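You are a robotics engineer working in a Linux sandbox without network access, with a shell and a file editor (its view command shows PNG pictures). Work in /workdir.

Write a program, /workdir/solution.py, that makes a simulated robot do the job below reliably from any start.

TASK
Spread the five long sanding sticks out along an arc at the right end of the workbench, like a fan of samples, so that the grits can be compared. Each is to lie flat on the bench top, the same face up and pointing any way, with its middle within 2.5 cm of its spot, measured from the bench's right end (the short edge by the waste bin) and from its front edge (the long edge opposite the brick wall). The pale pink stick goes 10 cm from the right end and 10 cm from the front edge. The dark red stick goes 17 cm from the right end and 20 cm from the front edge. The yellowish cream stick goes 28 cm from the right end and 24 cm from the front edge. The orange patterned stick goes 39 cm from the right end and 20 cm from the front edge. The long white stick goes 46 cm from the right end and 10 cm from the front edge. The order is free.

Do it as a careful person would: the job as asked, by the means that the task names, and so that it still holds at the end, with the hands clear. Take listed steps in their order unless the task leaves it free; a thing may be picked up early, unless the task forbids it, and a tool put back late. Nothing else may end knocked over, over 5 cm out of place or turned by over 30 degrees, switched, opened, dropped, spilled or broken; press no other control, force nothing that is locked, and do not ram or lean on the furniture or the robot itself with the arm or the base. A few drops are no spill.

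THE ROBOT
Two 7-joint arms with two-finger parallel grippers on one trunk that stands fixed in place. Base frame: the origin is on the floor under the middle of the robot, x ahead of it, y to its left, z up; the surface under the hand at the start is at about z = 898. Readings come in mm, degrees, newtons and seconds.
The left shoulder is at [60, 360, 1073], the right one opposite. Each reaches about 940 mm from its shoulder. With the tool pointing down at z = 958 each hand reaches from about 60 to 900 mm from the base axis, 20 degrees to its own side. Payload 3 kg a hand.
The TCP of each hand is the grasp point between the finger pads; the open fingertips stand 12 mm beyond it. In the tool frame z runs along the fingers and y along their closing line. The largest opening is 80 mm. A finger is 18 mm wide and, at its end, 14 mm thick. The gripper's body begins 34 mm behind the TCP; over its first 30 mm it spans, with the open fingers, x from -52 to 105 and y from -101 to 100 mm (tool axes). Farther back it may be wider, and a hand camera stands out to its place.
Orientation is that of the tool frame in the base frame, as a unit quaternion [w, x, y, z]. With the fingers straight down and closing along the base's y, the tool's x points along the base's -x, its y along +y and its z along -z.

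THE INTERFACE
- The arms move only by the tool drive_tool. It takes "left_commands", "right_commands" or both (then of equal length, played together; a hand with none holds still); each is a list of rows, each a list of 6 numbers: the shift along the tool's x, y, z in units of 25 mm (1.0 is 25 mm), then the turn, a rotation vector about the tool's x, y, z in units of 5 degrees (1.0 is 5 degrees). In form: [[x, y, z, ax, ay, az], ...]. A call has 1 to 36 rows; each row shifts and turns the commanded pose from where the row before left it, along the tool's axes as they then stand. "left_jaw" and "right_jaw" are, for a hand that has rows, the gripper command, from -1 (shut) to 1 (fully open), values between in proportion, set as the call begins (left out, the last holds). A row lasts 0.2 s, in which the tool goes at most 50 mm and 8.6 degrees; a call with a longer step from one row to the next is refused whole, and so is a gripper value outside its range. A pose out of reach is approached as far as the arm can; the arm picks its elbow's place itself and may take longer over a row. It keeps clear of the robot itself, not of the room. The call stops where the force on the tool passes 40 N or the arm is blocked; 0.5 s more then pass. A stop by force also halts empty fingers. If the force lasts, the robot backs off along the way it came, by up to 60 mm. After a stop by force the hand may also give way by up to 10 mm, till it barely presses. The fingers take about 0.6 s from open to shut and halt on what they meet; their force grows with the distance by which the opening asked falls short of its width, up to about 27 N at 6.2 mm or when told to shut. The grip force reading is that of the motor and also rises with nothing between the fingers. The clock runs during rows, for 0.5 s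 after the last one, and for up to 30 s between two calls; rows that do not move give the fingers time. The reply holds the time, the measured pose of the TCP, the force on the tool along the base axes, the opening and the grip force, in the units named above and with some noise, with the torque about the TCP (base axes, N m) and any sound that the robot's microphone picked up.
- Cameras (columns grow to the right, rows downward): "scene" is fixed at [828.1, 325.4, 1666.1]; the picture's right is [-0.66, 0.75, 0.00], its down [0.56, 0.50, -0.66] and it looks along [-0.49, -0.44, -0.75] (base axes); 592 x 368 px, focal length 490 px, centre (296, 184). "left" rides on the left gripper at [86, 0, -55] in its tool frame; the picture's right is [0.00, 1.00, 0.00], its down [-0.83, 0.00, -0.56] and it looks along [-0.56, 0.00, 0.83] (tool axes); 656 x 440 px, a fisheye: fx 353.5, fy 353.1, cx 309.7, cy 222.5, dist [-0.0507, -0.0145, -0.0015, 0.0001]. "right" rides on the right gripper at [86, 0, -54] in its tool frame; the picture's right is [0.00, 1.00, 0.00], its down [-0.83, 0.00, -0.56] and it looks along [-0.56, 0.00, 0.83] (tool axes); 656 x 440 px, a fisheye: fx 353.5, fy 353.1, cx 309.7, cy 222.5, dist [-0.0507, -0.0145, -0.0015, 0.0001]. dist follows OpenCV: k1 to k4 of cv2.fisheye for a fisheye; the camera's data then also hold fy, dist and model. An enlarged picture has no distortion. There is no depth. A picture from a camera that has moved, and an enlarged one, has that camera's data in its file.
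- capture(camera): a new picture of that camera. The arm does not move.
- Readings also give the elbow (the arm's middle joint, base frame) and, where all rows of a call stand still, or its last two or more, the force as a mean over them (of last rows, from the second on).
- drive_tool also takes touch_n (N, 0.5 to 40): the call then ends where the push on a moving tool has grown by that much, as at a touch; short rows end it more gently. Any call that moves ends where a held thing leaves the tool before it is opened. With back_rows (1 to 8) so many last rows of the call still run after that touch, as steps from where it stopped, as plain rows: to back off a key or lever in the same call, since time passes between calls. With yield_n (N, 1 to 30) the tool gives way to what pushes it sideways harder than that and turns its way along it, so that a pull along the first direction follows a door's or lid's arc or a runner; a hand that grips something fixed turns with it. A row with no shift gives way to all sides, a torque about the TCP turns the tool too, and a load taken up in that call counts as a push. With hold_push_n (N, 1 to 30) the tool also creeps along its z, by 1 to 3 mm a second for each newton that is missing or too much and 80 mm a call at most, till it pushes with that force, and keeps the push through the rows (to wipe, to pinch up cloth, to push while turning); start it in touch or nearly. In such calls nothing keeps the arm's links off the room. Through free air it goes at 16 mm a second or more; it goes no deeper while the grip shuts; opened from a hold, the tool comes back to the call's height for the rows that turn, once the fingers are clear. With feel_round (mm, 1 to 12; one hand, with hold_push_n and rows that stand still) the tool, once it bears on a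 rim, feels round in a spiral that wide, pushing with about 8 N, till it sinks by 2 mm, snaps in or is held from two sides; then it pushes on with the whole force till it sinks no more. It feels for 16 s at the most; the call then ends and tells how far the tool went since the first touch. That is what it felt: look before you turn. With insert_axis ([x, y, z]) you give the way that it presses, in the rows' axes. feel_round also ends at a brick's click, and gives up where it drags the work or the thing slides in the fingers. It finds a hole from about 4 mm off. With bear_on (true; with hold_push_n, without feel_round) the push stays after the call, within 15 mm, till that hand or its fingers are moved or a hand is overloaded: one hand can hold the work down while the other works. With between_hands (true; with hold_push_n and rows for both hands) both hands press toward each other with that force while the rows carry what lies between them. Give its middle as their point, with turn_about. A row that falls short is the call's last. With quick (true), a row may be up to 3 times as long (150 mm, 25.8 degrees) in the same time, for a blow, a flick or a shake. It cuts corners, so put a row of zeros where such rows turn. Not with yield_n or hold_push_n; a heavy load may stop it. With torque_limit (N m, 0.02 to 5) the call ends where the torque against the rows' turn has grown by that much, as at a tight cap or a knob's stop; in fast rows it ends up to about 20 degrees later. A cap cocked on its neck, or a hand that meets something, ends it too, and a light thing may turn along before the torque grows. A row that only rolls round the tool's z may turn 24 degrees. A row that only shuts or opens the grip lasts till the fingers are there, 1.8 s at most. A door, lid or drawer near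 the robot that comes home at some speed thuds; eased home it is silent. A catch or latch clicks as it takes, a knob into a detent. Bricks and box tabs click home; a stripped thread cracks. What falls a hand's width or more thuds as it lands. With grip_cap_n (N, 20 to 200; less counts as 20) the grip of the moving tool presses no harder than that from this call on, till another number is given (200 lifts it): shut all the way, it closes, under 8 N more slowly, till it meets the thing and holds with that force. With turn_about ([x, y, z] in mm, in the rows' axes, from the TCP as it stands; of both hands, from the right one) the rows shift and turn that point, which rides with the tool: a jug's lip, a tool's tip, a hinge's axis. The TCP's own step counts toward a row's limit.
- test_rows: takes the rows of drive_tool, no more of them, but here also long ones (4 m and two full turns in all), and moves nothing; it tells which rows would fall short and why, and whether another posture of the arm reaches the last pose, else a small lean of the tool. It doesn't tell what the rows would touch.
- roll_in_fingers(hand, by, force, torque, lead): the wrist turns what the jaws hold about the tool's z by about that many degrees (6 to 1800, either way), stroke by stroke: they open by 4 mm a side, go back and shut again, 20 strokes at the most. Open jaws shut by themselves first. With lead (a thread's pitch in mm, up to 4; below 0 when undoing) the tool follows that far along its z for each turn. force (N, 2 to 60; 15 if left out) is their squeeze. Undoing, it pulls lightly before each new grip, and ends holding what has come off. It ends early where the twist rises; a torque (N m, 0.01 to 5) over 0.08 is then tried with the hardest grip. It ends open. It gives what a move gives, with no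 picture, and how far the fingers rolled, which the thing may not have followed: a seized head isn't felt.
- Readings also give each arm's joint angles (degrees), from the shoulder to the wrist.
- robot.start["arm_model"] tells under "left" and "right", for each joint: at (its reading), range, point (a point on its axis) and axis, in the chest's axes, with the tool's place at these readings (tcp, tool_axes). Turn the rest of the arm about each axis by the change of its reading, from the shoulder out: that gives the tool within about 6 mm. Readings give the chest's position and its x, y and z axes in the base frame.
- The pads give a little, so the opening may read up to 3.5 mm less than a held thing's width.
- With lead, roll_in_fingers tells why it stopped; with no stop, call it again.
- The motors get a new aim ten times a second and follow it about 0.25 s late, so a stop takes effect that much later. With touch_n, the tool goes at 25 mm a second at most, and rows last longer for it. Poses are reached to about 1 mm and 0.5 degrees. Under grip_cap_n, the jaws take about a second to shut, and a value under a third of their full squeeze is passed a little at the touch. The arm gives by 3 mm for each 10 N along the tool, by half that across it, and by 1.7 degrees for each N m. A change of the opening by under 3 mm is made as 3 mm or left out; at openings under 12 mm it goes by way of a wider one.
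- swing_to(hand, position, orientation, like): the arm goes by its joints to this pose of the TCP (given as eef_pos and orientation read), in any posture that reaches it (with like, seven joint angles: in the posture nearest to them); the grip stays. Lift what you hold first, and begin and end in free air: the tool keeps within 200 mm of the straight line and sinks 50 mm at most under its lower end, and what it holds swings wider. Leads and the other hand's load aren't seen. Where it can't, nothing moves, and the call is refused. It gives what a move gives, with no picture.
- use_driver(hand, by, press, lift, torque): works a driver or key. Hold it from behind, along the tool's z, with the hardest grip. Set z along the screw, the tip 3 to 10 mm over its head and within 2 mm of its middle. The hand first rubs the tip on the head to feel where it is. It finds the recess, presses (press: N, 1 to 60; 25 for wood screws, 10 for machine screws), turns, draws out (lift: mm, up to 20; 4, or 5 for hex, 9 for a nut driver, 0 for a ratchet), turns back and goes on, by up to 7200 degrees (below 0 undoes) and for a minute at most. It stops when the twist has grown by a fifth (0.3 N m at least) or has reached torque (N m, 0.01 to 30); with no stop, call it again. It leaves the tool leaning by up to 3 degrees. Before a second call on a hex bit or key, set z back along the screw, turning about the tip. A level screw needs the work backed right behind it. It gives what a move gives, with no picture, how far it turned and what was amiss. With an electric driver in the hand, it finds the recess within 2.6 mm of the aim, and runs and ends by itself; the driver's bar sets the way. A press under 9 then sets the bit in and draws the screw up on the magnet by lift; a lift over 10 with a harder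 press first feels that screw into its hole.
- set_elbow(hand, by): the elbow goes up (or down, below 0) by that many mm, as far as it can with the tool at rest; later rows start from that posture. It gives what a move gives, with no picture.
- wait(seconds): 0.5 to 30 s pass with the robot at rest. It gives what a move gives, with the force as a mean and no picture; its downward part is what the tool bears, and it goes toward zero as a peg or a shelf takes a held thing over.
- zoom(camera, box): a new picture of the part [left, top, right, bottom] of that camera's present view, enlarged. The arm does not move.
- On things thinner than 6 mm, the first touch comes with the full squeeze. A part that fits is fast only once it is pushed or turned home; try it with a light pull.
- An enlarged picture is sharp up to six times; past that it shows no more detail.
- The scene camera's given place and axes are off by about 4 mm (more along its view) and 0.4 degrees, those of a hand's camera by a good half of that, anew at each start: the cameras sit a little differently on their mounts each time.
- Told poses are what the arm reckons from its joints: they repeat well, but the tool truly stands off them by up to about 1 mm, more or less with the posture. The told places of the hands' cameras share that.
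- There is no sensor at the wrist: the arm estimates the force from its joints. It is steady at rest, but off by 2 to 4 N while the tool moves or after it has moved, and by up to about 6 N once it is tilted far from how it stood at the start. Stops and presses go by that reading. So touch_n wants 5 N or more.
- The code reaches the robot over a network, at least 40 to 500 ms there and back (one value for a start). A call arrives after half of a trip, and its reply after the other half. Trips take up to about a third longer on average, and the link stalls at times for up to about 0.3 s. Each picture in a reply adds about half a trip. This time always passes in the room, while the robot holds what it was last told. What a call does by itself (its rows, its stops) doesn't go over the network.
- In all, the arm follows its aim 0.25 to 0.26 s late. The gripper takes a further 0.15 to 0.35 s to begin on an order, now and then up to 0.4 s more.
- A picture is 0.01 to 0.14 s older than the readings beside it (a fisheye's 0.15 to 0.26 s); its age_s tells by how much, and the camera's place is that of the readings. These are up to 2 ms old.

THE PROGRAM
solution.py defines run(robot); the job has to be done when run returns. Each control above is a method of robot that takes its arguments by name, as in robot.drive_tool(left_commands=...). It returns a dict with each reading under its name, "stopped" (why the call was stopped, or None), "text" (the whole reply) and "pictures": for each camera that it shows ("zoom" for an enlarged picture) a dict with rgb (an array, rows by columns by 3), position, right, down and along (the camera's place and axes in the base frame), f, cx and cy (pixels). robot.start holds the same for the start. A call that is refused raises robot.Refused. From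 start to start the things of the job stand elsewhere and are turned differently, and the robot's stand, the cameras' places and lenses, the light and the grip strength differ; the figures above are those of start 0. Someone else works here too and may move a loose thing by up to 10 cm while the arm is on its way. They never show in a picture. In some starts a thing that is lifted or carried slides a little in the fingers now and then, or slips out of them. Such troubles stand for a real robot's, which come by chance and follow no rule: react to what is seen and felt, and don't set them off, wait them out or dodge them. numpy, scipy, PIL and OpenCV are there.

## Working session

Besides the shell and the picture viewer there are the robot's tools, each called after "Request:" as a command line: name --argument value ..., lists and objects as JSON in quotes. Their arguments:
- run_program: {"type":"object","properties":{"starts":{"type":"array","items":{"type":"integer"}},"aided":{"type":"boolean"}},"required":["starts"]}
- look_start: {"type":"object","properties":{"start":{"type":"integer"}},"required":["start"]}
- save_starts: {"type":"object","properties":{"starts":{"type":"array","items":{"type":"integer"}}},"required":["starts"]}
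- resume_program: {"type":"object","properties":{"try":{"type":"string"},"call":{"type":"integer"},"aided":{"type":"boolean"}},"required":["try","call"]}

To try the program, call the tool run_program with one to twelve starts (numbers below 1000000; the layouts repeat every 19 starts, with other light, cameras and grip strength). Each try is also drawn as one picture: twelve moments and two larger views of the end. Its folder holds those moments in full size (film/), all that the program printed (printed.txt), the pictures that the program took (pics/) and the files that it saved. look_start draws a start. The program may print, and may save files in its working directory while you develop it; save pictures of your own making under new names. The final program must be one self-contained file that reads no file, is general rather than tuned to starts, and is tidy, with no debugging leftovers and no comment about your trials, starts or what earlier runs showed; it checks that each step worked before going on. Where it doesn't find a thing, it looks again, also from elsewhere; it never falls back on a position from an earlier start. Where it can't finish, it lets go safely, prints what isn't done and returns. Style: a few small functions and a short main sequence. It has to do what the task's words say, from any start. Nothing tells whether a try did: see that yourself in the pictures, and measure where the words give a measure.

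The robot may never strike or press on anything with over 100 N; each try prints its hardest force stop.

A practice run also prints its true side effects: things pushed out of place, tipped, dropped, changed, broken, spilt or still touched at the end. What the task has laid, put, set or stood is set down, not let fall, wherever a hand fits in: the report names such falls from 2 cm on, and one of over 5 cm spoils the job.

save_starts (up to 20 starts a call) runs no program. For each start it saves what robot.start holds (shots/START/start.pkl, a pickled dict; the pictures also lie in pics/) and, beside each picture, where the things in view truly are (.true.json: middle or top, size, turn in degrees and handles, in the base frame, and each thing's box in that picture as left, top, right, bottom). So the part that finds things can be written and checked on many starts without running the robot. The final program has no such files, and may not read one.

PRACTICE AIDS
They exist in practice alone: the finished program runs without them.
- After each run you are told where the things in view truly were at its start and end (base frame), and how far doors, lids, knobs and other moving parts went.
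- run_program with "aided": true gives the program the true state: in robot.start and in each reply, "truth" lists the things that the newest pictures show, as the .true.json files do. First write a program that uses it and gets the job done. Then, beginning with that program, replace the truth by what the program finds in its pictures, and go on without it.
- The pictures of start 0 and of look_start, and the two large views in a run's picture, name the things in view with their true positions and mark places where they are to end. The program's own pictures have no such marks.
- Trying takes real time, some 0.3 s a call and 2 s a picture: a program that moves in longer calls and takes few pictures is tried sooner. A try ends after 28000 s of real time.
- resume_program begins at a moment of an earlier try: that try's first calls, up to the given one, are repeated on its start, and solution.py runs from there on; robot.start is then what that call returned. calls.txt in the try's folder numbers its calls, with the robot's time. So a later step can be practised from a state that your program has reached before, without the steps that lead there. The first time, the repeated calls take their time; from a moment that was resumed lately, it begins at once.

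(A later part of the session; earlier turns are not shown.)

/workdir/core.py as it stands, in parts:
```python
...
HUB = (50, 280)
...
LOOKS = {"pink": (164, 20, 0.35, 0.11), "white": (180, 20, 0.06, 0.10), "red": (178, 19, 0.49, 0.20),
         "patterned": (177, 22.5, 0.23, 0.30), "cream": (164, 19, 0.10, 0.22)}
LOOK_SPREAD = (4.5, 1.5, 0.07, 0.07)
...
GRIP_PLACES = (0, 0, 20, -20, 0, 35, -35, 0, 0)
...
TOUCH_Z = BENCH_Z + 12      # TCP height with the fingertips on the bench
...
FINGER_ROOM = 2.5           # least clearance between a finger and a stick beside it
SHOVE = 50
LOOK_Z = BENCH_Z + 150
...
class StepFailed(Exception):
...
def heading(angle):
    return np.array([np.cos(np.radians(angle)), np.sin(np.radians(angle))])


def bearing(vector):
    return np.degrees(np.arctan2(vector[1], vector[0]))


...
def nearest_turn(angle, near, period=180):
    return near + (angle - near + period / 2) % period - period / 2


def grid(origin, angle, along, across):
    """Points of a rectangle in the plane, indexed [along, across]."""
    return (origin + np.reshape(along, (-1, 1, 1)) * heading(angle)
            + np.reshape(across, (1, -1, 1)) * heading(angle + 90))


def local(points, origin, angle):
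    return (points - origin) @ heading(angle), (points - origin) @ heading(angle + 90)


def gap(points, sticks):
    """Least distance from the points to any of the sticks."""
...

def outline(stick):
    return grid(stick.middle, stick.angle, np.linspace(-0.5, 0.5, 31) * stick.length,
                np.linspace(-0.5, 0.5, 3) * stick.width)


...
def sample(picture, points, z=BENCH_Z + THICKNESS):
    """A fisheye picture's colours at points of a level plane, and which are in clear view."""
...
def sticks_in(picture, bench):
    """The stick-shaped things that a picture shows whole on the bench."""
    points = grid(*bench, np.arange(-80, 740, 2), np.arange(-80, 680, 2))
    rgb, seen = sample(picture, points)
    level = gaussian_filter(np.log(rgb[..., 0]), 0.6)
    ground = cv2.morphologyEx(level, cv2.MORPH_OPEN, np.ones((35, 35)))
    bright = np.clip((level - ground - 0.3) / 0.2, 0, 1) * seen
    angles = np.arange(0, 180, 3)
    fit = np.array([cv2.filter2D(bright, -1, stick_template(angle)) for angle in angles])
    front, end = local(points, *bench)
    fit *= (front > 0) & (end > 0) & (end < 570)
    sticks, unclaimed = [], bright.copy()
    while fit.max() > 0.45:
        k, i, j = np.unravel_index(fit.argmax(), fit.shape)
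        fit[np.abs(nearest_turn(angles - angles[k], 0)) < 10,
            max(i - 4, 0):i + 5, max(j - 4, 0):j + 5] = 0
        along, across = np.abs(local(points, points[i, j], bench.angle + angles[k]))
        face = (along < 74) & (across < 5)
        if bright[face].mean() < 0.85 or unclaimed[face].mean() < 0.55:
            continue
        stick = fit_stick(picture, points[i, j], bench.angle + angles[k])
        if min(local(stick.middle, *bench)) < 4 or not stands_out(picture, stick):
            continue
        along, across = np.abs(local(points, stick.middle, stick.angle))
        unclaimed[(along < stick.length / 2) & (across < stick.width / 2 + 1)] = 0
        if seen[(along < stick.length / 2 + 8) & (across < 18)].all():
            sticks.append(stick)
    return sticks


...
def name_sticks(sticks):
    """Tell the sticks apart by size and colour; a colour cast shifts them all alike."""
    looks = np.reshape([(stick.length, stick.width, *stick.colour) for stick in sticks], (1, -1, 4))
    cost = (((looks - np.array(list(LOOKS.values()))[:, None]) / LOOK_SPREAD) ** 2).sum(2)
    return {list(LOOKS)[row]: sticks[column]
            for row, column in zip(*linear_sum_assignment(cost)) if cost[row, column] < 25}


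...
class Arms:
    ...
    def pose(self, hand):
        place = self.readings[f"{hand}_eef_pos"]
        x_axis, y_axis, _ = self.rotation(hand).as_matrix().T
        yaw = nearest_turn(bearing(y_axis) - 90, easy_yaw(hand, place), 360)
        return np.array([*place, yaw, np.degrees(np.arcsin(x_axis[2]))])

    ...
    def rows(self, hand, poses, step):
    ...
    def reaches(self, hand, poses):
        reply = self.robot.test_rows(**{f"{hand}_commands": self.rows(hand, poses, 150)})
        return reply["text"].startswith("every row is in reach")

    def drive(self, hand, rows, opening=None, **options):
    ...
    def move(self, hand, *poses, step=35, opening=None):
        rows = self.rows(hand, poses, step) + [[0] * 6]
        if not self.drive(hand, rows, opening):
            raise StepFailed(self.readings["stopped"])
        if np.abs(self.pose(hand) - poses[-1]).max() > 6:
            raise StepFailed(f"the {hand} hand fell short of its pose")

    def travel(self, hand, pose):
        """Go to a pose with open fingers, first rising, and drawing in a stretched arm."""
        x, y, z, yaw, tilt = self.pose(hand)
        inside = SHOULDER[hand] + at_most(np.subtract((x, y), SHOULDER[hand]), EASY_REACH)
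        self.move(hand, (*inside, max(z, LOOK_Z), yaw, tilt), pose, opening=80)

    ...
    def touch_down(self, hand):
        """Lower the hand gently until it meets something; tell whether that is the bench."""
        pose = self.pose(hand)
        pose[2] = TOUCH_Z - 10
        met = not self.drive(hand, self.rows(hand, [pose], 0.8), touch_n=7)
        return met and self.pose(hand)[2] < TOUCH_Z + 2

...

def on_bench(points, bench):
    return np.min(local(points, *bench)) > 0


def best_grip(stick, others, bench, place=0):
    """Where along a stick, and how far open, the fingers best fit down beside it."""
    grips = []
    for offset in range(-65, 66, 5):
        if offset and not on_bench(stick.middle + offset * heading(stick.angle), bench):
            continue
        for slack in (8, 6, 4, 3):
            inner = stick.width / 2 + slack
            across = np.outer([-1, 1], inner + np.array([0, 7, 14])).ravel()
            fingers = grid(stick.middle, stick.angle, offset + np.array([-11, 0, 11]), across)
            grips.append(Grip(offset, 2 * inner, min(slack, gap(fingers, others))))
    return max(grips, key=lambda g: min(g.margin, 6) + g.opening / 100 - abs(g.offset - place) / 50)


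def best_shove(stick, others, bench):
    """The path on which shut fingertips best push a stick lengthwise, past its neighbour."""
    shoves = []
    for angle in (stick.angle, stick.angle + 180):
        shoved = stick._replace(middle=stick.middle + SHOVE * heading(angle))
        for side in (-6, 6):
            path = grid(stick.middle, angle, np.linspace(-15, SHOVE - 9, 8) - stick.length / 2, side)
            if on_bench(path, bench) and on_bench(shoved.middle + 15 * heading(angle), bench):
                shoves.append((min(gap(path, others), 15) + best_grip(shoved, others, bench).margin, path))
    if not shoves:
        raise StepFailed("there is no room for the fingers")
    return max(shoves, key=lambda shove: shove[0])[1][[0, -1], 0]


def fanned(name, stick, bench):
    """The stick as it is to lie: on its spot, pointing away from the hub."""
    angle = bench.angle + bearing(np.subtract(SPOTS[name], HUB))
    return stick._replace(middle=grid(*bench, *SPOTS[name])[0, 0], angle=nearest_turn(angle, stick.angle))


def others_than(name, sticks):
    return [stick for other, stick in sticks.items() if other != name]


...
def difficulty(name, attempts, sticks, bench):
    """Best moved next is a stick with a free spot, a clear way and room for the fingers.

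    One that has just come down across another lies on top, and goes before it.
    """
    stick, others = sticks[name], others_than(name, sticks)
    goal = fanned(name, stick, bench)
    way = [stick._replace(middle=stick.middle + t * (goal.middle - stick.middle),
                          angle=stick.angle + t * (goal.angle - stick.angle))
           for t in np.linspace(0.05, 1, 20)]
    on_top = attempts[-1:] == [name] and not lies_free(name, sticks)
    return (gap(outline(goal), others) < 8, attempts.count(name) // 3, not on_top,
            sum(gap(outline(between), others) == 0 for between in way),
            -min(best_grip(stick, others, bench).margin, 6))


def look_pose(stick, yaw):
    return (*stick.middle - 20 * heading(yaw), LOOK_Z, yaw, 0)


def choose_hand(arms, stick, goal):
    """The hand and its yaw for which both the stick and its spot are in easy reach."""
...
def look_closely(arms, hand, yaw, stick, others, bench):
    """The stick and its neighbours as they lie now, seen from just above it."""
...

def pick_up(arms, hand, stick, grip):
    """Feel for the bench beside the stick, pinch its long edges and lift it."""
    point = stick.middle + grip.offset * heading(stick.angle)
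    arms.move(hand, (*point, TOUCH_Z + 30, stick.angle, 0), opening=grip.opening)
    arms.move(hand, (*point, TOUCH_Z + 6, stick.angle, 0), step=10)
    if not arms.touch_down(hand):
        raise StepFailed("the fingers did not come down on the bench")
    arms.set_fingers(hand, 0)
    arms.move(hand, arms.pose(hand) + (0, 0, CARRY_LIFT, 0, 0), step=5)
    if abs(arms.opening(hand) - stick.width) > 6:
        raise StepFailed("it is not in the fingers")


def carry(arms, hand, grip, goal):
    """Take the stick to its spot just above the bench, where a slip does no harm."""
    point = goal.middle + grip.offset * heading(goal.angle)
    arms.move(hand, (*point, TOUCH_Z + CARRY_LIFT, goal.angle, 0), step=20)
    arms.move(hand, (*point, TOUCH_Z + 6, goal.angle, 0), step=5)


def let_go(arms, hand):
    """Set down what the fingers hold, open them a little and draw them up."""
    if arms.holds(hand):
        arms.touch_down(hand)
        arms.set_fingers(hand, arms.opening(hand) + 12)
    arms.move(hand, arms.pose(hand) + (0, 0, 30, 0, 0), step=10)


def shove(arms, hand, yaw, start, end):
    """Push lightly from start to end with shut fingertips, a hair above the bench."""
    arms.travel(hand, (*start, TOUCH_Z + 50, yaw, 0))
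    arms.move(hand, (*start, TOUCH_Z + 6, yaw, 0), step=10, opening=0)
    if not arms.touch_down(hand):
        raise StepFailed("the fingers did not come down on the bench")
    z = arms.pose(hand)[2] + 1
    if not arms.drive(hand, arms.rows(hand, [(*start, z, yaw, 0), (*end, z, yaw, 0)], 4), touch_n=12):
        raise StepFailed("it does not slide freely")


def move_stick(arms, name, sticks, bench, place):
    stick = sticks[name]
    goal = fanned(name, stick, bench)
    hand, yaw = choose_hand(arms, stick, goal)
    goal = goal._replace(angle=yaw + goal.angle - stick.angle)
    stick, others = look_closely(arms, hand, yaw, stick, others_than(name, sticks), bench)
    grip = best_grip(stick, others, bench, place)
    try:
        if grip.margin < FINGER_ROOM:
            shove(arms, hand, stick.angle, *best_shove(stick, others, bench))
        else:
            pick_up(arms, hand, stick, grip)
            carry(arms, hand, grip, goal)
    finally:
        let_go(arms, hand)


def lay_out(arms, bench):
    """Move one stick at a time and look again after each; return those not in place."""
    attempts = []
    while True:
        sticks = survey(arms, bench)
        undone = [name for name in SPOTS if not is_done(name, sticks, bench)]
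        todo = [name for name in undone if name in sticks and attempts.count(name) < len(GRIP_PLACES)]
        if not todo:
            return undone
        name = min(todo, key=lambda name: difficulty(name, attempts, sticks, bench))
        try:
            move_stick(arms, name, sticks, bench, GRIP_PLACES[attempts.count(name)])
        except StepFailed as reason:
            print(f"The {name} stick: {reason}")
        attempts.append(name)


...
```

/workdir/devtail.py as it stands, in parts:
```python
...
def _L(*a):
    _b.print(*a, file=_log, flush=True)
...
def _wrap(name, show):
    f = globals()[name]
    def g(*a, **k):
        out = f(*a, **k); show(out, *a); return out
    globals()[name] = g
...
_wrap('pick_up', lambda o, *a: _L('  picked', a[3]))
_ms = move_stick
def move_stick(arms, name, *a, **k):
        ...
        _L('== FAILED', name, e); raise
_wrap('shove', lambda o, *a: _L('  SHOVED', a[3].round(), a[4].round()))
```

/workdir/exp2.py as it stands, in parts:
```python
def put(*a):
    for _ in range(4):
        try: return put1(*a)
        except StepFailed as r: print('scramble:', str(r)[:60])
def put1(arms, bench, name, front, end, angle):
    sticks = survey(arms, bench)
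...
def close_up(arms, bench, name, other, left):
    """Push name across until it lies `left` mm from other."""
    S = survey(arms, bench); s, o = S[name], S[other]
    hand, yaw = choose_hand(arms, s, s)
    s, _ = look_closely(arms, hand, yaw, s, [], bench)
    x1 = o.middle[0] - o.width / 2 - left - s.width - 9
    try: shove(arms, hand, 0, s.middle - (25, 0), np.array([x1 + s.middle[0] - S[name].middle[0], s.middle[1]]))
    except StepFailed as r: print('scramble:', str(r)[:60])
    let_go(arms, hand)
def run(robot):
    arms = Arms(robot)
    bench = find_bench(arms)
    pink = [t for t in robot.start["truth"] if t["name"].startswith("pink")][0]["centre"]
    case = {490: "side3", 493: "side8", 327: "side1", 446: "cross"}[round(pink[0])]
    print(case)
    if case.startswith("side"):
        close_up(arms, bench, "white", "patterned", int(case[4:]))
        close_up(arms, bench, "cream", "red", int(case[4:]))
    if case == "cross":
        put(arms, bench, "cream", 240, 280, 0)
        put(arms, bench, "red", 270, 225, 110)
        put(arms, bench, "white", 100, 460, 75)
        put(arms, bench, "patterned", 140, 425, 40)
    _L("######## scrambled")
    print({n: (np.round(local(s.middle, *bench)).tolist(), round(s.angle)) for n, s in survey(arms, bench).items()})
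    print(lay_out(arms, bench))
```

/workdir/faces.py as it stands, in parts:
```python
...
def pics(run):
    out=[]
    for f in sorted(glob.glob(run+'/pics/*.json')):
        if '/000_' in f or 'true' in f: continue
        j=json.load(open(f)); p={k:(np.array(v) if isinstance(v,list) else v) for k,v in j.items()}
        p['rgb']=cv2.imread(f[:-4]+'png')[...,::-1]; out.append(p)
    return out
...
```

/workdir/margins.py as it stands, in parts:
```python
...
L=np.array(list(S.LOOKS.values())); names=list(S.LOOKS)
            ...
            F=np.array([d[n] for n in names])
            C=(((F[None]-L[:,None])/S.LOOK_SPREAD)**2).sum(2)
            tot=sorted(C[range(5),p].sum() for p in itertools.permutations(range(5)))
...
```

```bash
cd /workdir && python - <<'EOF'
s=open('core.py').read()
def rep(a,b):
    global s
    assert s.count(a)==1,(s.count(a),a)
    s=s.replace(a,b)
i=s.index('def best_shove('); j=s.index('def fanned(')
s=s[:i]+'''def safe_shoves(stick, others, bench):
    """Fingertip paths, best first, that push a stick lengthwise and disturb nothing else."""
    shoves = []
    for angle in (stick.angle, stick.angle + 180):
        shoved = stick._replace(middle=stick.middle + SHOVE * heading(angle))
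        ahead = grid(stick.middle, angle, stick.length / 2 + np.arange(0, SHOVE + 10, 5), 0)
        if gap(ahead, others) < 6 or from_edge(shoved.middle, bench) < 20:
            continue
        for side in (-6, 6):
            path = grid(stick.middle, angle, np.linspace(-15, SHOVE - 9, 8) - stick.length / 2, side)[:, 0]
            if from_edge(path, bench) > 0 and gap(path, others) > 14:
                merit = best_grip(shoved, others, bench).margin + min(gap(path, others), 20) / 10
                shoves.append((merit, path))
    return [path for _, path in sorted(shoves, key=lambda shove: -shove[0])]


'''+s[j:]
rep('''def on_bench(points, bench):
    return np.min(local(points, *bench)) > 0


''','')
rep('''def outline(stick):''','''def from_edge(points, bench):
    """How far inside the bench's front edge and right end the outermost point lies."""
    return np.min(local(points, *bench))


def outline(stick):''')
rep("if min(local(stick.middle, *bench)) < 4 or","if from_edge(stick.middle, bench) < 4 or")
rep("if offset and not on_bench(stick.middle + offset * heading(stick.angle), bench):","if from_edge(stick.middle + offset * heading(stick.angle), bench) < 0:")
rep("SHOVE = 50","SHOVE = 42")
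i=s.index('def shove('); j=s.index('def move_stick(')
s=s[:i]+'''def shove(arms, hand, yaw, paths):
    """Push lightly along the first path in reach, with shut fingertips a hair above the bench."""
    for start, *_, end in paths:
        if arms.reaches(hand, [(*start, TOUCH_Z + 50, yaw, 0), (*end, TOUCH_Z + 30, yaw, 0)]):
            break
    else:
        raise StepFailed("there is no room for the fingers")
    come_down(arms, hand, start, yaw, 0)
    z = arms.pose(hand)[2] + 1
    if not arms.drive(hand, arms.rows(hand, [(*start, z, yaw, 0), (*end, z, yaw, 0)], 4), touch_n=12):
        raise StepFailed("it does not slide freely")


'''+s[j:]
rep("shove(arms, hand, stick.angle, *best_shove(stick, others, bench))","shove(arms, hand, stick.angle, safe_shoves(stick, others, bench))")
rep('''def pick_up(arms, hand, stick, grip):
    """Feel for the bench beside the stick, pinch its long edges and lift it."""
    point = stick.middle + grip.offset * heading(stick.angle)
    arms.move(hand, (*point, TOUCH_Z + 30, stick.angle, 0), opening=grip.opening)
    arms.move(hand, (*point, TOUCH_Z + 6, stick.angle, 0), step=10)
    if not arms.touch_down(hand):
        raise StepFailed("the fingers did not come down on the bench")
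''','''def come_down(arms, hand, point, yaw, opening):
    """Bring the fingertips down on the bench at this point."""
    arms.move(hand, (*point, TOUCH_Z + 30, yaw, 0), opening=opening)
    arms.move(hand, (*point, TOUCH_Z + 6, yaw, 0), step=10)
    if not arms.touch_down(hand):
        raise StepFailed("the fingers did not come down on the bench")


def pick_up(arms, hand, stick, grip):
    """Pinch the stick by its long edges and lift it."""
    come_down(arms, hand, stick.middle + grip.offset * heading(stick.angle), stick.angle, grip.opening)
''')
open('core.py','w').write(s)
d=open('devtail.py').read()
d=d.replace("_L('  SHOVED', a[3].round(), a[4].round())","_L('  SHOVED')")
open('devtail.py','w').write(d)
e=open('exp2.py').read()
e=e.replace("shove(arms, hand, 0, s.middle - (25, 0), np.array([x1 + s.middle[0] - S[name].middle[0], s.middle[1]]))","arms.travel(hand, (*s.middle - (25, 0), LOOK_Z, 0, 0)); shove(arms, hand, 0, [[s.middle - (25, 0), np.array([x1 + s.middle[0] - S[name].middle[0], s.middle[1]])]])")
e=e.replace('''{490: "side3", 493: "side8", 327: "side1", 446: "cross"}''','''{490: "w3", 493: "c5", 327: "wc1", 446: "c2", 392: "w0"}''')
e=e.replace('''    if case.startswith("side"):
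        close_up(arms, bench, "white", "patterned", int(case[4:]))
        close_up(arms, bench, "cream", "red", int(case[4:]))
''','''    if "w" in case: close_up(arms, bench, "white", "patterned", int(case[-1]))
    if "c" in case: close_up(arms, bench, "cream", "red", int(case[-1]))
''')
open('exp2.py','w').write(e)
EOF
cat core.py devtail.py exp2.py > solution.py; python -c "import core"
```

```text
(no output)
```

Request:
run_program --starts '[119,116,123,124,8]' --aided true

```text
start 119: the program ran to its end; ended at 712 s after 378 calls; force stops 0; side effects: none; picture: runs/013_start119/film.png
truly, at the start (base frame, mm): pink sanding stick middle [490.0, -50.0, 899.0], turned -90.0 degrees; workbench middle [782.0, 900.0, 449.0], turned -90.0 degrees; red sanding stick middle [754.0, -182.0, 899.0], turned -90.0 degrees; cream sanding stick middle [690.0, -169.0, 899.0], turned -90.0 degrees; patterned sanding stick middle [760.0, 21.0, 899.0], turned -90.0 degrees; white sanding stick middle [673.0, 13.0, 899.0], turned -90.0 degrees; black pigment tub middle [634.0, 261.0, 922.0], turned -90.0 degrees; copper parts bag middle [712.0, 215.0, 904.0]; model holder stand middle [660.0, 408.0, 930.0], turned -90.0 degrees; grey parts bag middle [731.0, 295.0, 904.0]; amber lens bag middle [739.0, 336.0, 918.0]; hand drill grip middle [697.0, 409.0, 914.0], turned -86.0 degrees; red glue tube middle [754.0, 366.0, 909.0], turned -73.0 degrees; red glue tube cap middle [747.0, 392.0, 909.0], turned -73.0 degrees; short sanding stick middle [727.0, 470.0, 901.0], turned -33.0 degrees; red bottle tip middle [780.0, 423.0, 903.0], turned -109.0 degrees
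truly, at the end (base frame, mm): pink sanding stick middle [416.0, -200.0, 899.0], turned -74.0 degrees; workbench middle [782.0, 900.0, 449.0], turned -90.0 degrees; red sanding stick middle [516.0, -129.0, 899.0], turned -36.0 degrees; cream sanding stick middle [553.0, -18.0, 899.0], turned 180.0 degrees; patterned sanding stick middle [515.0, 91.0, 899.0], turned -144.0 degrees; white sanding stick middle [415.0, 162.0, 899.0], turned -106.0 degrees; model holder stand middle [660.0, 408.0, 930.0], turned -90.0 degrees; black pigment tub middle [634.0, 261.0, 922.0], turned -90.0 degrees; hand drill grip middle [697.0, 409.0, 914.0], turned -86.0 degrees; computer mouse middle [711.0, 563.0, 918.0], turned -78.0 degrees; short sanding stick middle [727.0, 470.0, 901.0], turned -33.0 degrees; black paint jar cap middle [762.0, 473.0, 939.0], turned -165.0 degrees; red glue tube cap middle [747.0, 392.0, 909.0], turned -73.0 degrees; amber lens bag middle [739.0, 336.0, 918.0]; black paint jar middle [762.0, 473.0, 922.0], turned -165.0 degrees
w3
{'pink': ([175.0, 249.0], 90), 'white': ([420.0, 312.0], 89), 'red': ([439.0, 117.0], 90), 'patterned': ([445.0, 321.0], 90), 'cream': ([375.0, 131.0], 90)}
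[]

start 116: the program ran to its end; ended at 492 s after 234 calls; force stops 0; side effects: none; picture: runs/013_start116/film.png
truly, at the start (base frame, mm): pink sanding stick middle [493.0, -123.0, 899.0], turned -90.0 degrees; workbench middle [732.0, 900.0, 449.0], turned -90.0 degrees; red sanding stick middle [710.0, -234.0, 899.0], turned -90.0 degrees; cream sanding stick middle [656.0, -218.0, 899.0], turned -90.0 degrees; patterned sanding stick middle [728.0, -50.0, 899.0], turned -90.0 degrees; white sanding stick middle [640.0, -44.0, 899.0], turned -90.0 degrees; black pigment tub middle [584.0, 261.0, 922.0], turned -90.0 degrees; copper parts bag middle [662.0, 215.0, 904.0]; grey parts bag middle [681.0, 295.0, 904.0]; amber lens bag middle [689.0, 336.0, 918.0]; red glue tube middle [704.0, 366.0, 909.0], turned -73.0 degrees; large parts bag middle [812.0, 229.0, 903.0]; model holder stand middle [610.0, 408.0, 930.0], turned -90.0 degrees; hand drill grip middle [647.0, 409.0, 914.0], turned -86.0 degrees; red glue tube cap middle [697.0, 392.0, 909.0], turned -73.0 degrees; red bottle tip middle [730.0, 423.0, 903.0], turned -109.0 degrees
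truly, at the end (base frame, mm): pink sanding stick middle [365.0, -202.0, 899.0], turned -74.0 degrees; workbench middle [732.0, 900.0, 449.0], turned -90.0 degrees; red sanding stick middle [711.0, -275.0, 899.0], turned -90.0 degrees; cream sanding stick middle [689.0, -259.0, 899.0], turned -90.0 degrees; patterned sanding stick middle [465.0, 88.0, 899.0], turned -144.0 degrees; white sanding stick middle [364.0, 158.0, 899.0], turned -106.0 degrees; model holder stand middle [610.0, 408.0, 930.0], turned -90.0 degrees; hand drill grip middle [647.0, 409.0, 914.0], turned -86.0 degrees; black pigment tub middle [584.0, 261.0, 922.0], turned -90.0 degrees; parts tray middle [400.0, 700.0, 907.0], turned -90.0 degrees; window insert middle [659.0, 497.0, 901.0], turned -7.0 degrees; computer mouse middle [661.0, 563.0, 918.0], turned -78.0 degrees; window insert middle [669.0, 493.0, 901.0], turned -63.0 degrees; short sanding stick middle [677.0, 470.0, 901.0], turned -33.0 degrees; black paint jar cap middle [712.0, 473.0, 939.0], turned -165.0 degrees; window insert middle [676.0, 502.0, 901.0], turned -86.0 degrees
c5
{'pink': ([227.0, 177.0], 90), 'white': ([375.0, 256.0], 90), 'red': ([445.0, 67.0], 90), 'patterned': ([462.0, 250.0], 90), 'cream': ([423.0, 82.0], 90)}
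The cream stick: there is no room for the fingers
The cream stick: there is no room for the fingers
The red stick: there is no room for the fingers
The red stick: there is no room for the fingers
The cream stick: there is no room for the fingers
The cream stick: there is no room for the fingers
The cream stick: there is no room for the fingers
The red stick: there is no room for the fingers
The red stick: there is no room for the fingers
The red stick: there is no room for the fingers
The cream stick: there is no room for the fingers
The cream stick: there is no room for the fingers
The cream stick: there is no room for the fingers
The red stick: there is no room for the fingers
The red stick: there is no room for the fingers
The red stick: there is no room for the fingers
['red', 'cream']

start 123: the program ran to its end; ended at 346 s after 151 calls; force stops 0; side effects: none; picture: runs/013_start123/film.png
truly, at the start (base frame, mm): pink sanding stick middle [327.0, -79.0, 899.0], turned -90.0 degrees; workbench middle [732.0, 900.0, 449.0], turned -90.0 degrees; red sanding stick middle [710.0, -224.0, 899.0], turned -90.0 degrees; cream sanding stick middle [640.0, -224.0, 899.0], turned -90.0 degrees; patterned sanding stick middle [710.0, -34.0, 899.0], turned -90.0 degrees; white sanding stick middle [625.0, -47.0, 899.0], turned -90.0 degrees; black pigment tub middle [584.0, 261.0, 922.0], turned -90.0 degrees; copper parts bag middle [662.0, 215.0, 904.0]; grey parts bag middle [681.0, 295.0, 904.0]; amber lens bag middle [689.0, 336.0, 918.0]; model holder stand middle [610.0, 408.0, 930.0], turned -90.0 degrees; red glue tube middle [704.0, 366.0, 909.0], turned -73.0 degrees; hand drill grip middle [647.0, 409.0, 914.0], turned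 -86.0 degrees; large parts bag middle [812.0, 229.0, 903.0]; red glue tube cap middle [697.0, 392.0, 909.0], turned -73.0 degrees; red bottle tip middle [730.0, 423.0, 903.0], turned -109.0 degrees
truly, at the end (base frame, mm): pink sanding stick middle [361.0, -198.0, 899.0], turned -75.0 degrees; workbench middle [732.0, 900.0, 449.0], turned -90.0 degrees; red sanding stick middle [460.0, -129.0, 899.0], turned -37.0 degrees; cream sanding stick middle [500.0, -21.0, 899.0], turned 0.0 degrees; patterned sanding stick middle [464.0, 91.0, 899.0], turned -144.0 degrees; white sanding stick middle [363.0, 161.0, 899.0], turned -106.0 degrees; model holder stand middle [610.0, 408.0, 930.0], turned -90.0 degrees; hand drill grip middle [647.0, 409.0, 914.0], turned -86.0 degrees; black pigment tub middle [584.0, 261.0, 922.0], turned -90.0 degrees; parts tray middle [400.0, 700.0, 907.0], turned -90.0 degrees; computer mouse middle [661.0, 563.0, 918.0], turned -78.0 degrees; window insert middle [669.0, 493.0, 901.0], turned -63.0 degrees; short sanding stick middle [677.0, 470.0, 901.0], turned -33.0 degrees; black paint jar cap middle [712.0, 473.0, 939.0], turned -165.0 degrees; window insert middle [676.0, 502.0, 901.0], turned -86.0 degrees; window insert middle [685.0, 512.0, 901.0], turned -40.0 degrees
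wc1
{'pink': ([62.0, 221.0], 90), 'white': ([423.0, 254.0], 89), 'red': ([445.0, 76.0], 90), 'patterned': ([446.0, 266.0], 89), 'cream': ([379.0, 169.0], 91)}
[]

start 124: the program ran to its end; ended at 316 s after 153 calls; force stops 0; side effects: none; picture: runs/013_start124/film.png
truly, at the start (base frame, mm): pink sanding stick middle [446.0, -154.0, 899.0], turned -90.0 degrees; workbench middle [733.0, 850.0, 449.0], turned -90.0 degrees; red sanding stick middle [703.0, -277.0, 899.0], turned -90.0 degrees; cream sanding stick middle [640.0, -287.0, 899.0], turned -90.0 degrees; patterned sanding stick middle [710.0, -97.0, 899.0], turned -90.0 degrees; white sanding stick middle [627.0, -77.0, 899.0], turned -90.0 degrees; black pigment tub middle [584.0, 211.0, 922.0], turned -90.0 degrees; copper parts bag middle [663.0, 165.0, 904.0]
truly, at the end (base frame, mm): pink sanding stick middle [362.0, -249.0, 899.0], turned -74.0 degrees; workbench middle [733.0, 850.0, 449.0], turned -90.0 degrees; red sanding stick middle [462.0, -180.0, 899.0], turned -37.0 degrees; cream sanding stick middle [504.0, -71.0, 899.0], turned 180.0 degrees; patterned sanding stick middle [465.0, 41.0, 899.0], turned -144.0 degrees; white sanding stick middle [364.0, 112.0, 899.0], turned -105.0 degrees; model holder stand middle [611.0, 358.0, 930.0], turned -90.0 degrees; parts tray middle [400.0, 650.0, 907.0], turned -90.0 degrees; hand drill grip middle [647.0, 359.0, 914.0], turned -86.0 degrees; computer mouse middle [661.0, 513.0, 918.0], turned -78.0 degrees; strip of black tape middle [599.0, 639.0, 900.0], turned -90.0 degrees; black paint jar cap middle [712.0, 423.0, 939.0], turned -165.0 degrees; short sanding stick middle [677.0, 420.0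, 901.0], turned -33.0 degrees; black pigment tub middle [584.0, 211.0, 922.0], turned -90.0 degrees; black paint jar middle [712.0, 423.0, 922.0], turned -165.0 degrees; red glue tube cap middle [697.0, 342.0, 909.0], turned -73.0 degrees
truly, parts that move: nipper handle turns from 0 (shut) to 16 (open) degrees: -0 at the start, -0 to -0 on the way, -0 at the end
c2
{'pink': ([180.0, 196.0], 90), 'white': ([362.0, 274.0], 90), 'red': ([437.0, 73.0], 90), 'patterned': ([444.0, 254.0], 90), 'cream': ([416.0, 64.0], 90)}
The cream stick: there is no room for the fingers
The cream stick: there is no room for the fingers
The cream stick: there is no room for the fingers
[]

start 8: the program ran to its end; ended at 271 s after 137 calls; force stops 0; side effects: none; picture: runs/013_start8/film.png
truly, at the start (base frame, mm): pink sanding stick middle [392.0, -21.0, 899.0], turned -90.0 degrees; workbench middle [682.0, 950.0, 449.0], turned -90.0 degrees; red sanding stick middle [668.0, -158.0, 899.0], turned -90.0 degrees; cream sanding stick middle [603.0, -153.0, 899.0], turned -90.0 degrees; patterned sanding stick middle [660.0, 26.0, 899.0], turned -90.0 degrees; white sanding stick middle [590.0, 26.0, 899.0], turned -90.0 degrees; black pigment tub middle [534.0, 311.0, 922.0], turned -90.0 degrees; copper parts bag middle [612.0, 265.0, 904.0]; grey parts bag middle [631.0, 345.0, 904.0]; amber lens bag middle [639.0, 386.0, 918.0]; large parts bag middle [762.0, 279.0, 903.0]; red glue tube middle [654.0, 416.0, 909.0], turned -73.0 degrees; model holder stand middle [560.0, 458.0, 930.0], turned -90.0 degrees; hand drill grip middle [597.0, 459.0, 914.0], turned -86.0 degrees; red glue tube cap middle [647.0, 442.0, 909.0], turned -73.0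 degrees; red bottle tip middle [680.0, 473.0, 903.0], turned -109.0 degrees
truly, at the end (base frame, mm): pink sanding stick middle [315.0, -148.0, 899.0], turned -75.0 degrees; workbench middle [682.0, 950.0, 449.0], turned -90.0 degrees; red sanding stick middle [415.0, -77.0, 899.0], turned -36.0 degrees; cream sanding stick middle [454.0, 32.0, 899.0], turned -180.0 degrees; patterned sanding stick middle [415.0, 143.0, 899.0], turned -144.0 degrees; white sanding stick middle [314.0, 213.0, 899.0], turned -106.0 degrees; model holder stand middle [560.0, 458.0, 930.0], turned -90.0 degrees; black pigment tub middle [534.0, 311.0, 922.0], turned -90.0 degrees; hand drill grip middle [597.0, 459.0, 914.0], turned -86.0 degrees; black paint jar cap middle [662.0, 523.0, 939.0], turned -165.0 degrees; window insert middle [609.0, 547.0, 901.0], turned -7.0 degrees; amber lens bag middle [639.0, 386.0, 918.0]; short sanding stick middle [627.0, 520.0, 901.0], turned -33.0 degrees; red glue tube cap middle [647.0, 442.0, 909.0], turned -73.0 degrees; window insert middle [619.0, 543.0, 901.0], turned -63.0 degrees; window insert middle [626.0, 552.0, 901.0], turned -86.0 degrees
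w0
{'pink': ([175.0, 226.0], 90), 'white': ([422.0, 272.0], 90), 'red': ([451.0, 90.0], 90), 'patterned': ([444.0, 272.0], 90), 'cream': ([387.0, 95.0], 90)}
[]
```

```bash
cd /workdir && cat > moves.py <<'EOF'
import sys,re
for f in sys.argv[1:]:
    print('---',f); t=open(f+'/log.txt').read(); t=t[t.find('scrambled'):] if 'scrambled' in t else t
    out=[]
    for l in t.split('\n'):
        l=l.strip().replace('np.float64','')
        if l.startswith('survey'): sv={m[0]:m[1] for m in re.findall(r'(\w+)\((\S+ \S+ a\S+)',l)}
        elif l.startswith('== move'):
            cur=l.split()[2]; o={'red':'cream','cream':'red','white':'patterned','patterned':'white','pink':'pink'}[cur]
            out.append(f'{cur} {sv.get(cur)} | {o} {sv.get(o)} :')
        elif l.startswith(('== F','picked','SHOVED','hand')) and out: out[-1]+=' '+(l[:12] if l.startswith('hand') else l[:50])
    last=None
    for x in out:
        if 'no room' in x and last and 'no room' in last: continue
        print(x); last=x
EOF
python moves.py runs/013_start119 runs/013_start116 runs/013_start124 runs/013_start8 | grep -v "^pink"
```

```text
--- runs/013_start119
cream 690.0 -169.5 a90.0 | red 753.0 -182.8 a90.0 : hand ('right picked Grip(offset=0, opening=(34.0), margin=8)
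red 753.5 -181.5 a90.0 | cream 553.5 -16.5 a0.0 : hand ('right picked Grip(offset=0, opening=(34.0), margin=8)
white 735.4 12.5 a89.4 | patterned 760.6 21.5 a89.8 : hand ('right SHOVED
white 736.6 55.9 a88.6 | patterned 760.8 22.4 a89.5 : hand ('left' SHOVED
white 554.0 -16.4 a-0.2 | patterned 761.4 22.6 a89.3 : hand ('right picked Grip(offset=20, opening=(34.5), margin=8)
cream 414.5 161.5 a74.6 | red 515.7 -128.0 a143.6 : hand ('right picked Grip(offset=0, opening=(34.5), margin=8)
patterned 761.4 21.8 a88.4 | white 555.2 -16.8 a-0.4 : hand ('left' picked Grip(offset=35, opening=(37.0), margin=8)
white 555.5 -15.7 a-0.2 | patterned 516.0 91.4 a36.4 : hand ('right picked Grip(offset=-20, opening=(34.5), margin=8)
cream 416.0 163.6 a74.6 | red 516.1 -128.3 a143.6 : hand ('right picked Grip(offset=20, opening=(34.5), margin=8)
white 554.5 -16.5 a0.0 | patterned 515.9 90.8 a36.0 : hand ('right picked Grip(offset=0, opening=(34.5), margin=8)
cream 415.6 161.7 a74.8 | red 516.5 -128.6 a143.6 : hand ('right picked Grip(offset=-20, opening=(34.5), margin=8)
white 555.5 -16.8 a-0.4 | patterned 516.3 91.1 a36.0 : hand ('right picked Grip(offset=35, opening=(34.0), margin=8)
cream 416.1 161.7 a74.2 | red 516.3 -128.4 a143.6 : hand ('right picked Grip(offset=0, opening=(34.0), margin=8)
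white 555.7 -17.1 a-0.8 | patterned 515.8 91.6 a36.0 : hand ('right picked Grip(offset=-35, opening=(34.5), margin=8)
cream 415.8 161.4 a74.4 | red 516.3 -128.4 a143.6 : hand ('right picked Grip(offset=35, opening=(34.5), margin=8)
white 555.0 -16.2 a-0.4 | patterned 515.7 90.7 a36.0 : hand ('right picked Grip(offset=0, opening=(34.0), margin=8)
cream 415.6 164.0 a74.6 | red 516.2 -128.2 a143.4 : hand ('right picked Grip(offset=-35, opening=(34.5), margin=8)
white 741.5 97.5 a87.0 | patterned 515.0 89.5 a36.0 : hand ('left' picked Grip(offset=0, opening=(35.0), margin=8)
--- runs/013_start116
white 639.1 -46.2 a90.2 | patterned 726.3 -52.2 a89.6 : hand ('right picked Grip(offset=0, opening=(35.5), margin=8)
patterned 726.2 -52.0 a90.0 | white 362.4 155.9 a74.4 : hand ('right picked Grip(offset=0, opening=(37.5), margin=8)
cream 686.9 -219.2 a90.2 | red 709.0 -235.5 a90.4 : hand ('right SHOVED
cream 687.1 -260.2 a90.2 | red 708.8 -235.2 a90.4 : hand ('right == FAILED cream there is no room for the fingers
red 708.8 -235.5 a90.4 | cream 686.7 -260.3 a90.4 : hand ('right SHOVED
red 710.0 -276.5 a90.0 | cream 687.4 -260.5 a90.2 : hand ('right == FAILED red there is no room for the fingers
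--- runs/013_start124
white 624.0 -77.5 a90.0 | patterned 706.7 -97.5 a89.6 : hand ('right picked Grip(offset=0, opening=(35.5), margin=8)
patterned 706.4 -98.0 a89.8 | white 360.6 111.4 a74.2 : hand ('right picked Grip(offset=0, opening=(37.5), margin=8)
cream 677.9 -287.5 a89.8 | red 699.5 -277.5 a89.6 : hand ('right == FAILED cream there is no room for the fingers
red 699.2 -277.5 a89.6 | cream 677.6 -287.2 a89.8 : hand ('right SHOVED
red 757.9 -234.5 a89.8 | cream 679.0 -288.3 a90.0 : hand ('right picked Grip(offset=0, opening=(34.0), margin=8)
cream 678.1 -287.5 a89.8 | red 457.7 -181.0 a143.4 : hand ('right picked Grip(offset=-20, opening=(34.5), margin=8)
--- runs/013_start8
cream 602.2 -153.0 a89.6 | red 666.1 -158.0 a89.8 : hand ('right picked Grip(offset=0, opening=(34.0), margin=8)
red 663.6 -159.5 a89.8 | cream 454.5 28.7 a-0.4 : hand ('right picked Grip(offset=0, opening=(33.5), margin=8)
white 633.5 21.0 a90.0 | patterned 657.0 20.5 a90.0 : hand ('right SHOVED
white 634.2 -21.4 a91.4 | patterned 656.4 20.6 a90.3 : hand ('right picked Grip(offset=-65, opening=(35.0), margin=(6.
patterned 656.0 20.5 a90.0 | white 313.8 209.1 a74.2 : hand ('right picked Grip(offset=0, opening=(37.0), margin=8)
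```

```bash
cd /workdir && sed -n '/scrambled/,$p' runs/013_start119/log.txt | grep "seen\|survey\|SHOVED" | awk '/SHOVED/{n++} n>=2' | head -9 | cut -c1-270; python - <<'EOF'
import faces, core as S, numpy as np, cv2, re
run='runs/013_start119'
P=faces.pics(run); L=[l for l in open(run+'/log.txt').read().split('\n') if l.startswith('  seen') or 'SHOVED' in l or 'scrambled' in l]
n=sum(l.startswith('  seen') for l in L); P=P[-n:]
k=-1; sh=0; on=False; ims=[]
for l in L:
    if 'scrambled' in l: on=True
    elif 'SHOVED' in l: sh+=on
    else:
        k+=1
        if sh>=2 and len(ims)<3:
            ims.append(np.clip(S.sample(P[k],S.grid(0,0,np.arange(620,860,.8),np.arange(-100,260,.8)))[0],0,255).astype('uint8'))
cv2.imwrite('v.png',np.hstack(ims)[...,::-1])
EOF
```

```text
  SHOVED
  seen (516.1 -129.0 a143.2 L177 W18.0 c0.49 0.17) (415.6 -200.1 a105.4 L163 W19.5 c0.35 0.10)
  seen (760.5 20.8 a89.2 L176 W22.5 c0.21 0.26) (740.5 95.5 a87.0 L178 W19.5 c0.05 0.07)
  seen (554.0 -16.4 a-0.2 L164 W19.0 c0.07 0.17) (761.4 22.6 a89.3 L178 W22.0 c0.21 0.26) (740.7 87.0 a87.0 L158 W19.5 c0.05 0.07)
survey pink(415.6 -200.1 a105.4 L163 W19.5 c0.35 0.10) white(554.0 -16.4 a-0.2 L164 W19.0 c0.07 0.17) red(516.1 -129.0 a143.2 L177 W18.0 c0.49 0.17) patterned(761.4 22.6 a89.3 L178 W22.0 c0.21 0.26) cream(740.7 87.0 a87.0 L158 W19.5 c0.05 0.07)
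  seen (553.8 -18.8 a-0.4 L164 W18.5 c0.08 0.18)
  seen (414.5 161.5 a74.6 L164 W18.5 c0.05 0.16) (515.7 -128.0 a143.6 L177 W18.0 c0.49 0.17) (415.6 -199.4 a105.6 L163 W20.0 c0.35 0.10)
  seen (760.9 20.6 a89.3 L177 W22.0 c0.21 0.26) (740.8 95.3 a86.6 L179 W19.5 c0.05 0.07)
survey pink(415.6 -199.4 a105.6 L163 W20.0 c0.35 0.10) white(740.8 95.3 a86.6 L179 W19.5 c0.05 0.07) red(515.7 -128.0 a143.6 L177 W18.0 c0.49 0.17) patterned(760.9 20.6 a89.3 L177 W22.0 c0.21 0.26) cream(414.5 161.5 a74.6 L164 W18.5 c0.05 0.16)
```

View /workdir/v.png

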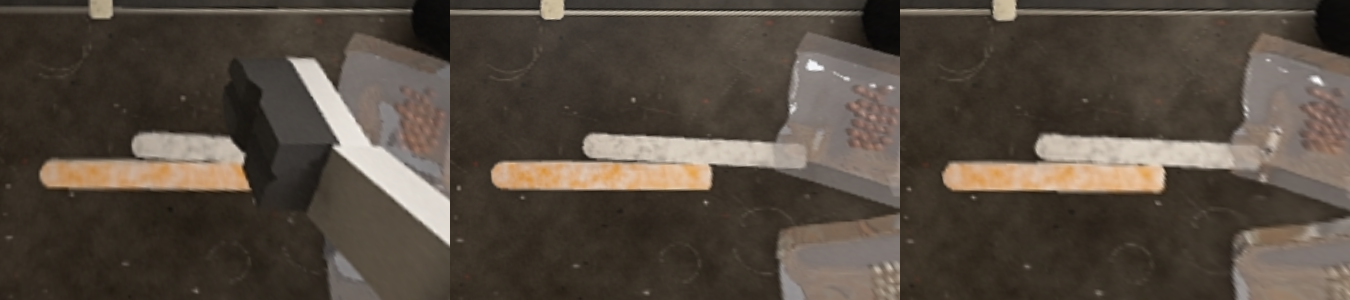

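```bash
cd /workdir && python - <<'EOF'
s=open('core.py').read()
def rep(a,b):
    global s
    assert s.count(a)==1,(s.count(a),a)
    s=s.replace(a,b)
rep('''    """Tell the sticks apart by size and colour; a colour cast shifts them all alike."""''',
'''    """Tell the sticks apart by size and colour.

    A colour cast shifts them all alike; a hidden end spoils the size, so its weight is capped.
    """''')
rep('''    cost = (((looks - np.array(list(LOOKS.values()))[:, None]) / LOOK_SPREAD) ** 2).sum(2)
''','''    misfit = ((looks - np.array(list(LOOKS.values()))[:, None]) / LOOK_SPREAD) ** 2
    cost = np.minimum(misfit, (8, 8, np.inf, np.inf)).sum(2)
''')
rep("SHOVE = 42\n","STAGGER = 50                # by this much a stick has to stand out past its neighbour\n")
i=s.index('def safe_shoves('); j=s.index('def fanned(')
s=s[:i]+'''def is_hemmed_in(stick, others, bench):
    return best_grip(stick, others, bench).margin < FINGER_ROOM


def plan_shove(stick, others, bench):
    """From where to where shut fingertips can push a stick lengthwise and touch no other."""
    neighbour = min(others, key=lambda other: gap(stick.middle, [other]))
    inward = nearest_turn(stick.angle, bearing(grid(*bench, *HUB)[0, 0] - stick.middle))
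    for angle in (inward, inward + 180):
        along, across = local(neighbour.middle, stick.middle, angle)
        distance = max(STAGGER + along, 20)
        ahead = grid(stick.middle, angle, stick.length / 2 + np.arange(0, distance + 10, 5), 0)
        path = grid(stick.middle, angle, np.linspace(-17, distance - 9, 8) - stick.length / 2,
                    -7 * np.sign(across))[:, 0]
        if (gap(ahead, others) > 6 and gap(path, others) > 14 and from_edge(path, bench) > 0
                and from_edge(stick.middle + distance * heading(angle), bench) > 20):
            return path[0], path[-1]
    raise StepFailed("there is no room for the fingers")


'''+s[j:]
rep('''    return (gap(outline(goal), others) < 8, attempts.count(name) // 3, not on_top,
''','''    return (gap(outline(goal), others) < 8, attempts.count(name) // 3, not on_top,
            is_hemmed_in(stick, others, bench),
''')
i=s.index('def shove('); j=s.index('def lay_out(')
s=s[:i]+'''def make_room(arms, stick, others, bench):
    """Push a stick lightly past its neighbour, with the fingertips a hair above the bench."""
    start, end = plan_shove(stick, others, bench)
    hand, yaw = choose_hand(arms, stick._replace(middle=start), stick._replace(middle=end))
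    arms.travel(hand, look_pose(stick._replace(middle=start), yaw))
    try:
        come_down(arms, hand, start, yaw, 0)
        z = arms.pose(hand)[2] + 1
        if not arms.drive(hand, arms.rows(hand, [(*start, z, yaw, 0), (*end, z, yaw, 0)], 4), touch_n=12):
            raise StepFailed("it does not slide freely")
    finally:
        let_go(arms, hand)


def move_stick(arms, stick, goal, others, bench, place):
    hand, yaw = choose_hand(arms, stick, goal)
    goal = goal._replace(angle=yaw + goal.angle - stick.angle)
    stick, others = look_closely(arms, hand, yaw, stick, others, bench)
    grip = best_grip(stick, others, bench, place)
    try:
        pick_up(arms, hand, stick, grip)
        carry(arms, hand, grip, goal)
    finally:
        let_go(arms, hand)


'''+s[j:]
rep('''        try:
            move_stick(arms, name, sticks, bench, GRIP_PLACES[attempts.count(name)])
''','''        stick, others = sticks[name], others_than(name, sticks)
        try:
            if is_hemmed_in(stick, others, bench):
                make_room(arms, stick, others, bench)
            else:
                move_stick(arms, stick, fanned(name, stick, bench), others, bench,
                           GRIP_PLACES[attempts.count(name)])
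''')
open('core.py','w').write(s)

d=open('devtail.py').read()
d=d[:d.index('_ms = move_stick')]+'''_names = {}
_wrap('survey', lambda o, *a: _names.update({id(s): n for n, s in o.items()}))
def _step(fn):
    f = globals()[fn]
    def g(arms, stick, *a):
        name = _names[id(stick)]
        _L('== move' if fn == 'move_stick' else '== move', name)
        try: f(arms, stick, *a)
        except StepFailed as e:
            _L('== FAILED', name, e); raise
        if fn == 'make_room': _L('  SHOVED')
    globals()[fn] = g
_step('move_stick'); _step('make_room')
'''
open('devtail.py','w').write(d)
e=open('exp2.py').read()
i=e.index("    try: arms.travel(hand, (*s.middle - (25"); j=e.index("    except StepFailed as r: print('scramble:', str(r)[:60])\n    let_go")
e=e[:i]+'''    try:
        a, b = s.middle - (25, 0), np.array([x1 + s.middle[0] - S[name].middle[0], s.middle[1]])
        arms.travel(hand, (*a, LOOK_Z, 0, 0)); come_down(arms, hand, a, 0, 0); z = arms.pose(hand)[2] + 1
        arms.drive(hand, arms.rows(hand, [(*a, z, 0, 0), (*b, z, 0, 0)], 4), touch_n=12)
'''+e[j:]
open('exp2.py','w').write(e)
m=open('margins.py').read()
m=m.replace("C=(((F[None]-L[:,None])/S.LOOK_SPREAD)**2).sum(2)","C=np.minimum(((F[None]-L[:,None])/S.LOOK_SPREAD)**2,(8,8,1e9,1e9)).sum(2)")
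open('margins.py','w').write(m)
EOF
cat core.py devtail.py exp2.py > solution.py; python margins.py 'runs/00[67]*' | grep "id margin" | awk '{print $4,$7}' | tr '\n' ';'
```

```text
20.3 1.5;22.1 4.5;21.2 2.5;21.5 2.0;21.5 1.2;22.3 1.4;21.9 2.8;21.6 0.9;22.3 0.7;22.2 0.7;20.4 1.4;20.3 2.0;21.1 1.5;20.6 7.0;21.6 3.4;18.4 1.1;22.1 3.0;21.1 1.5;
```

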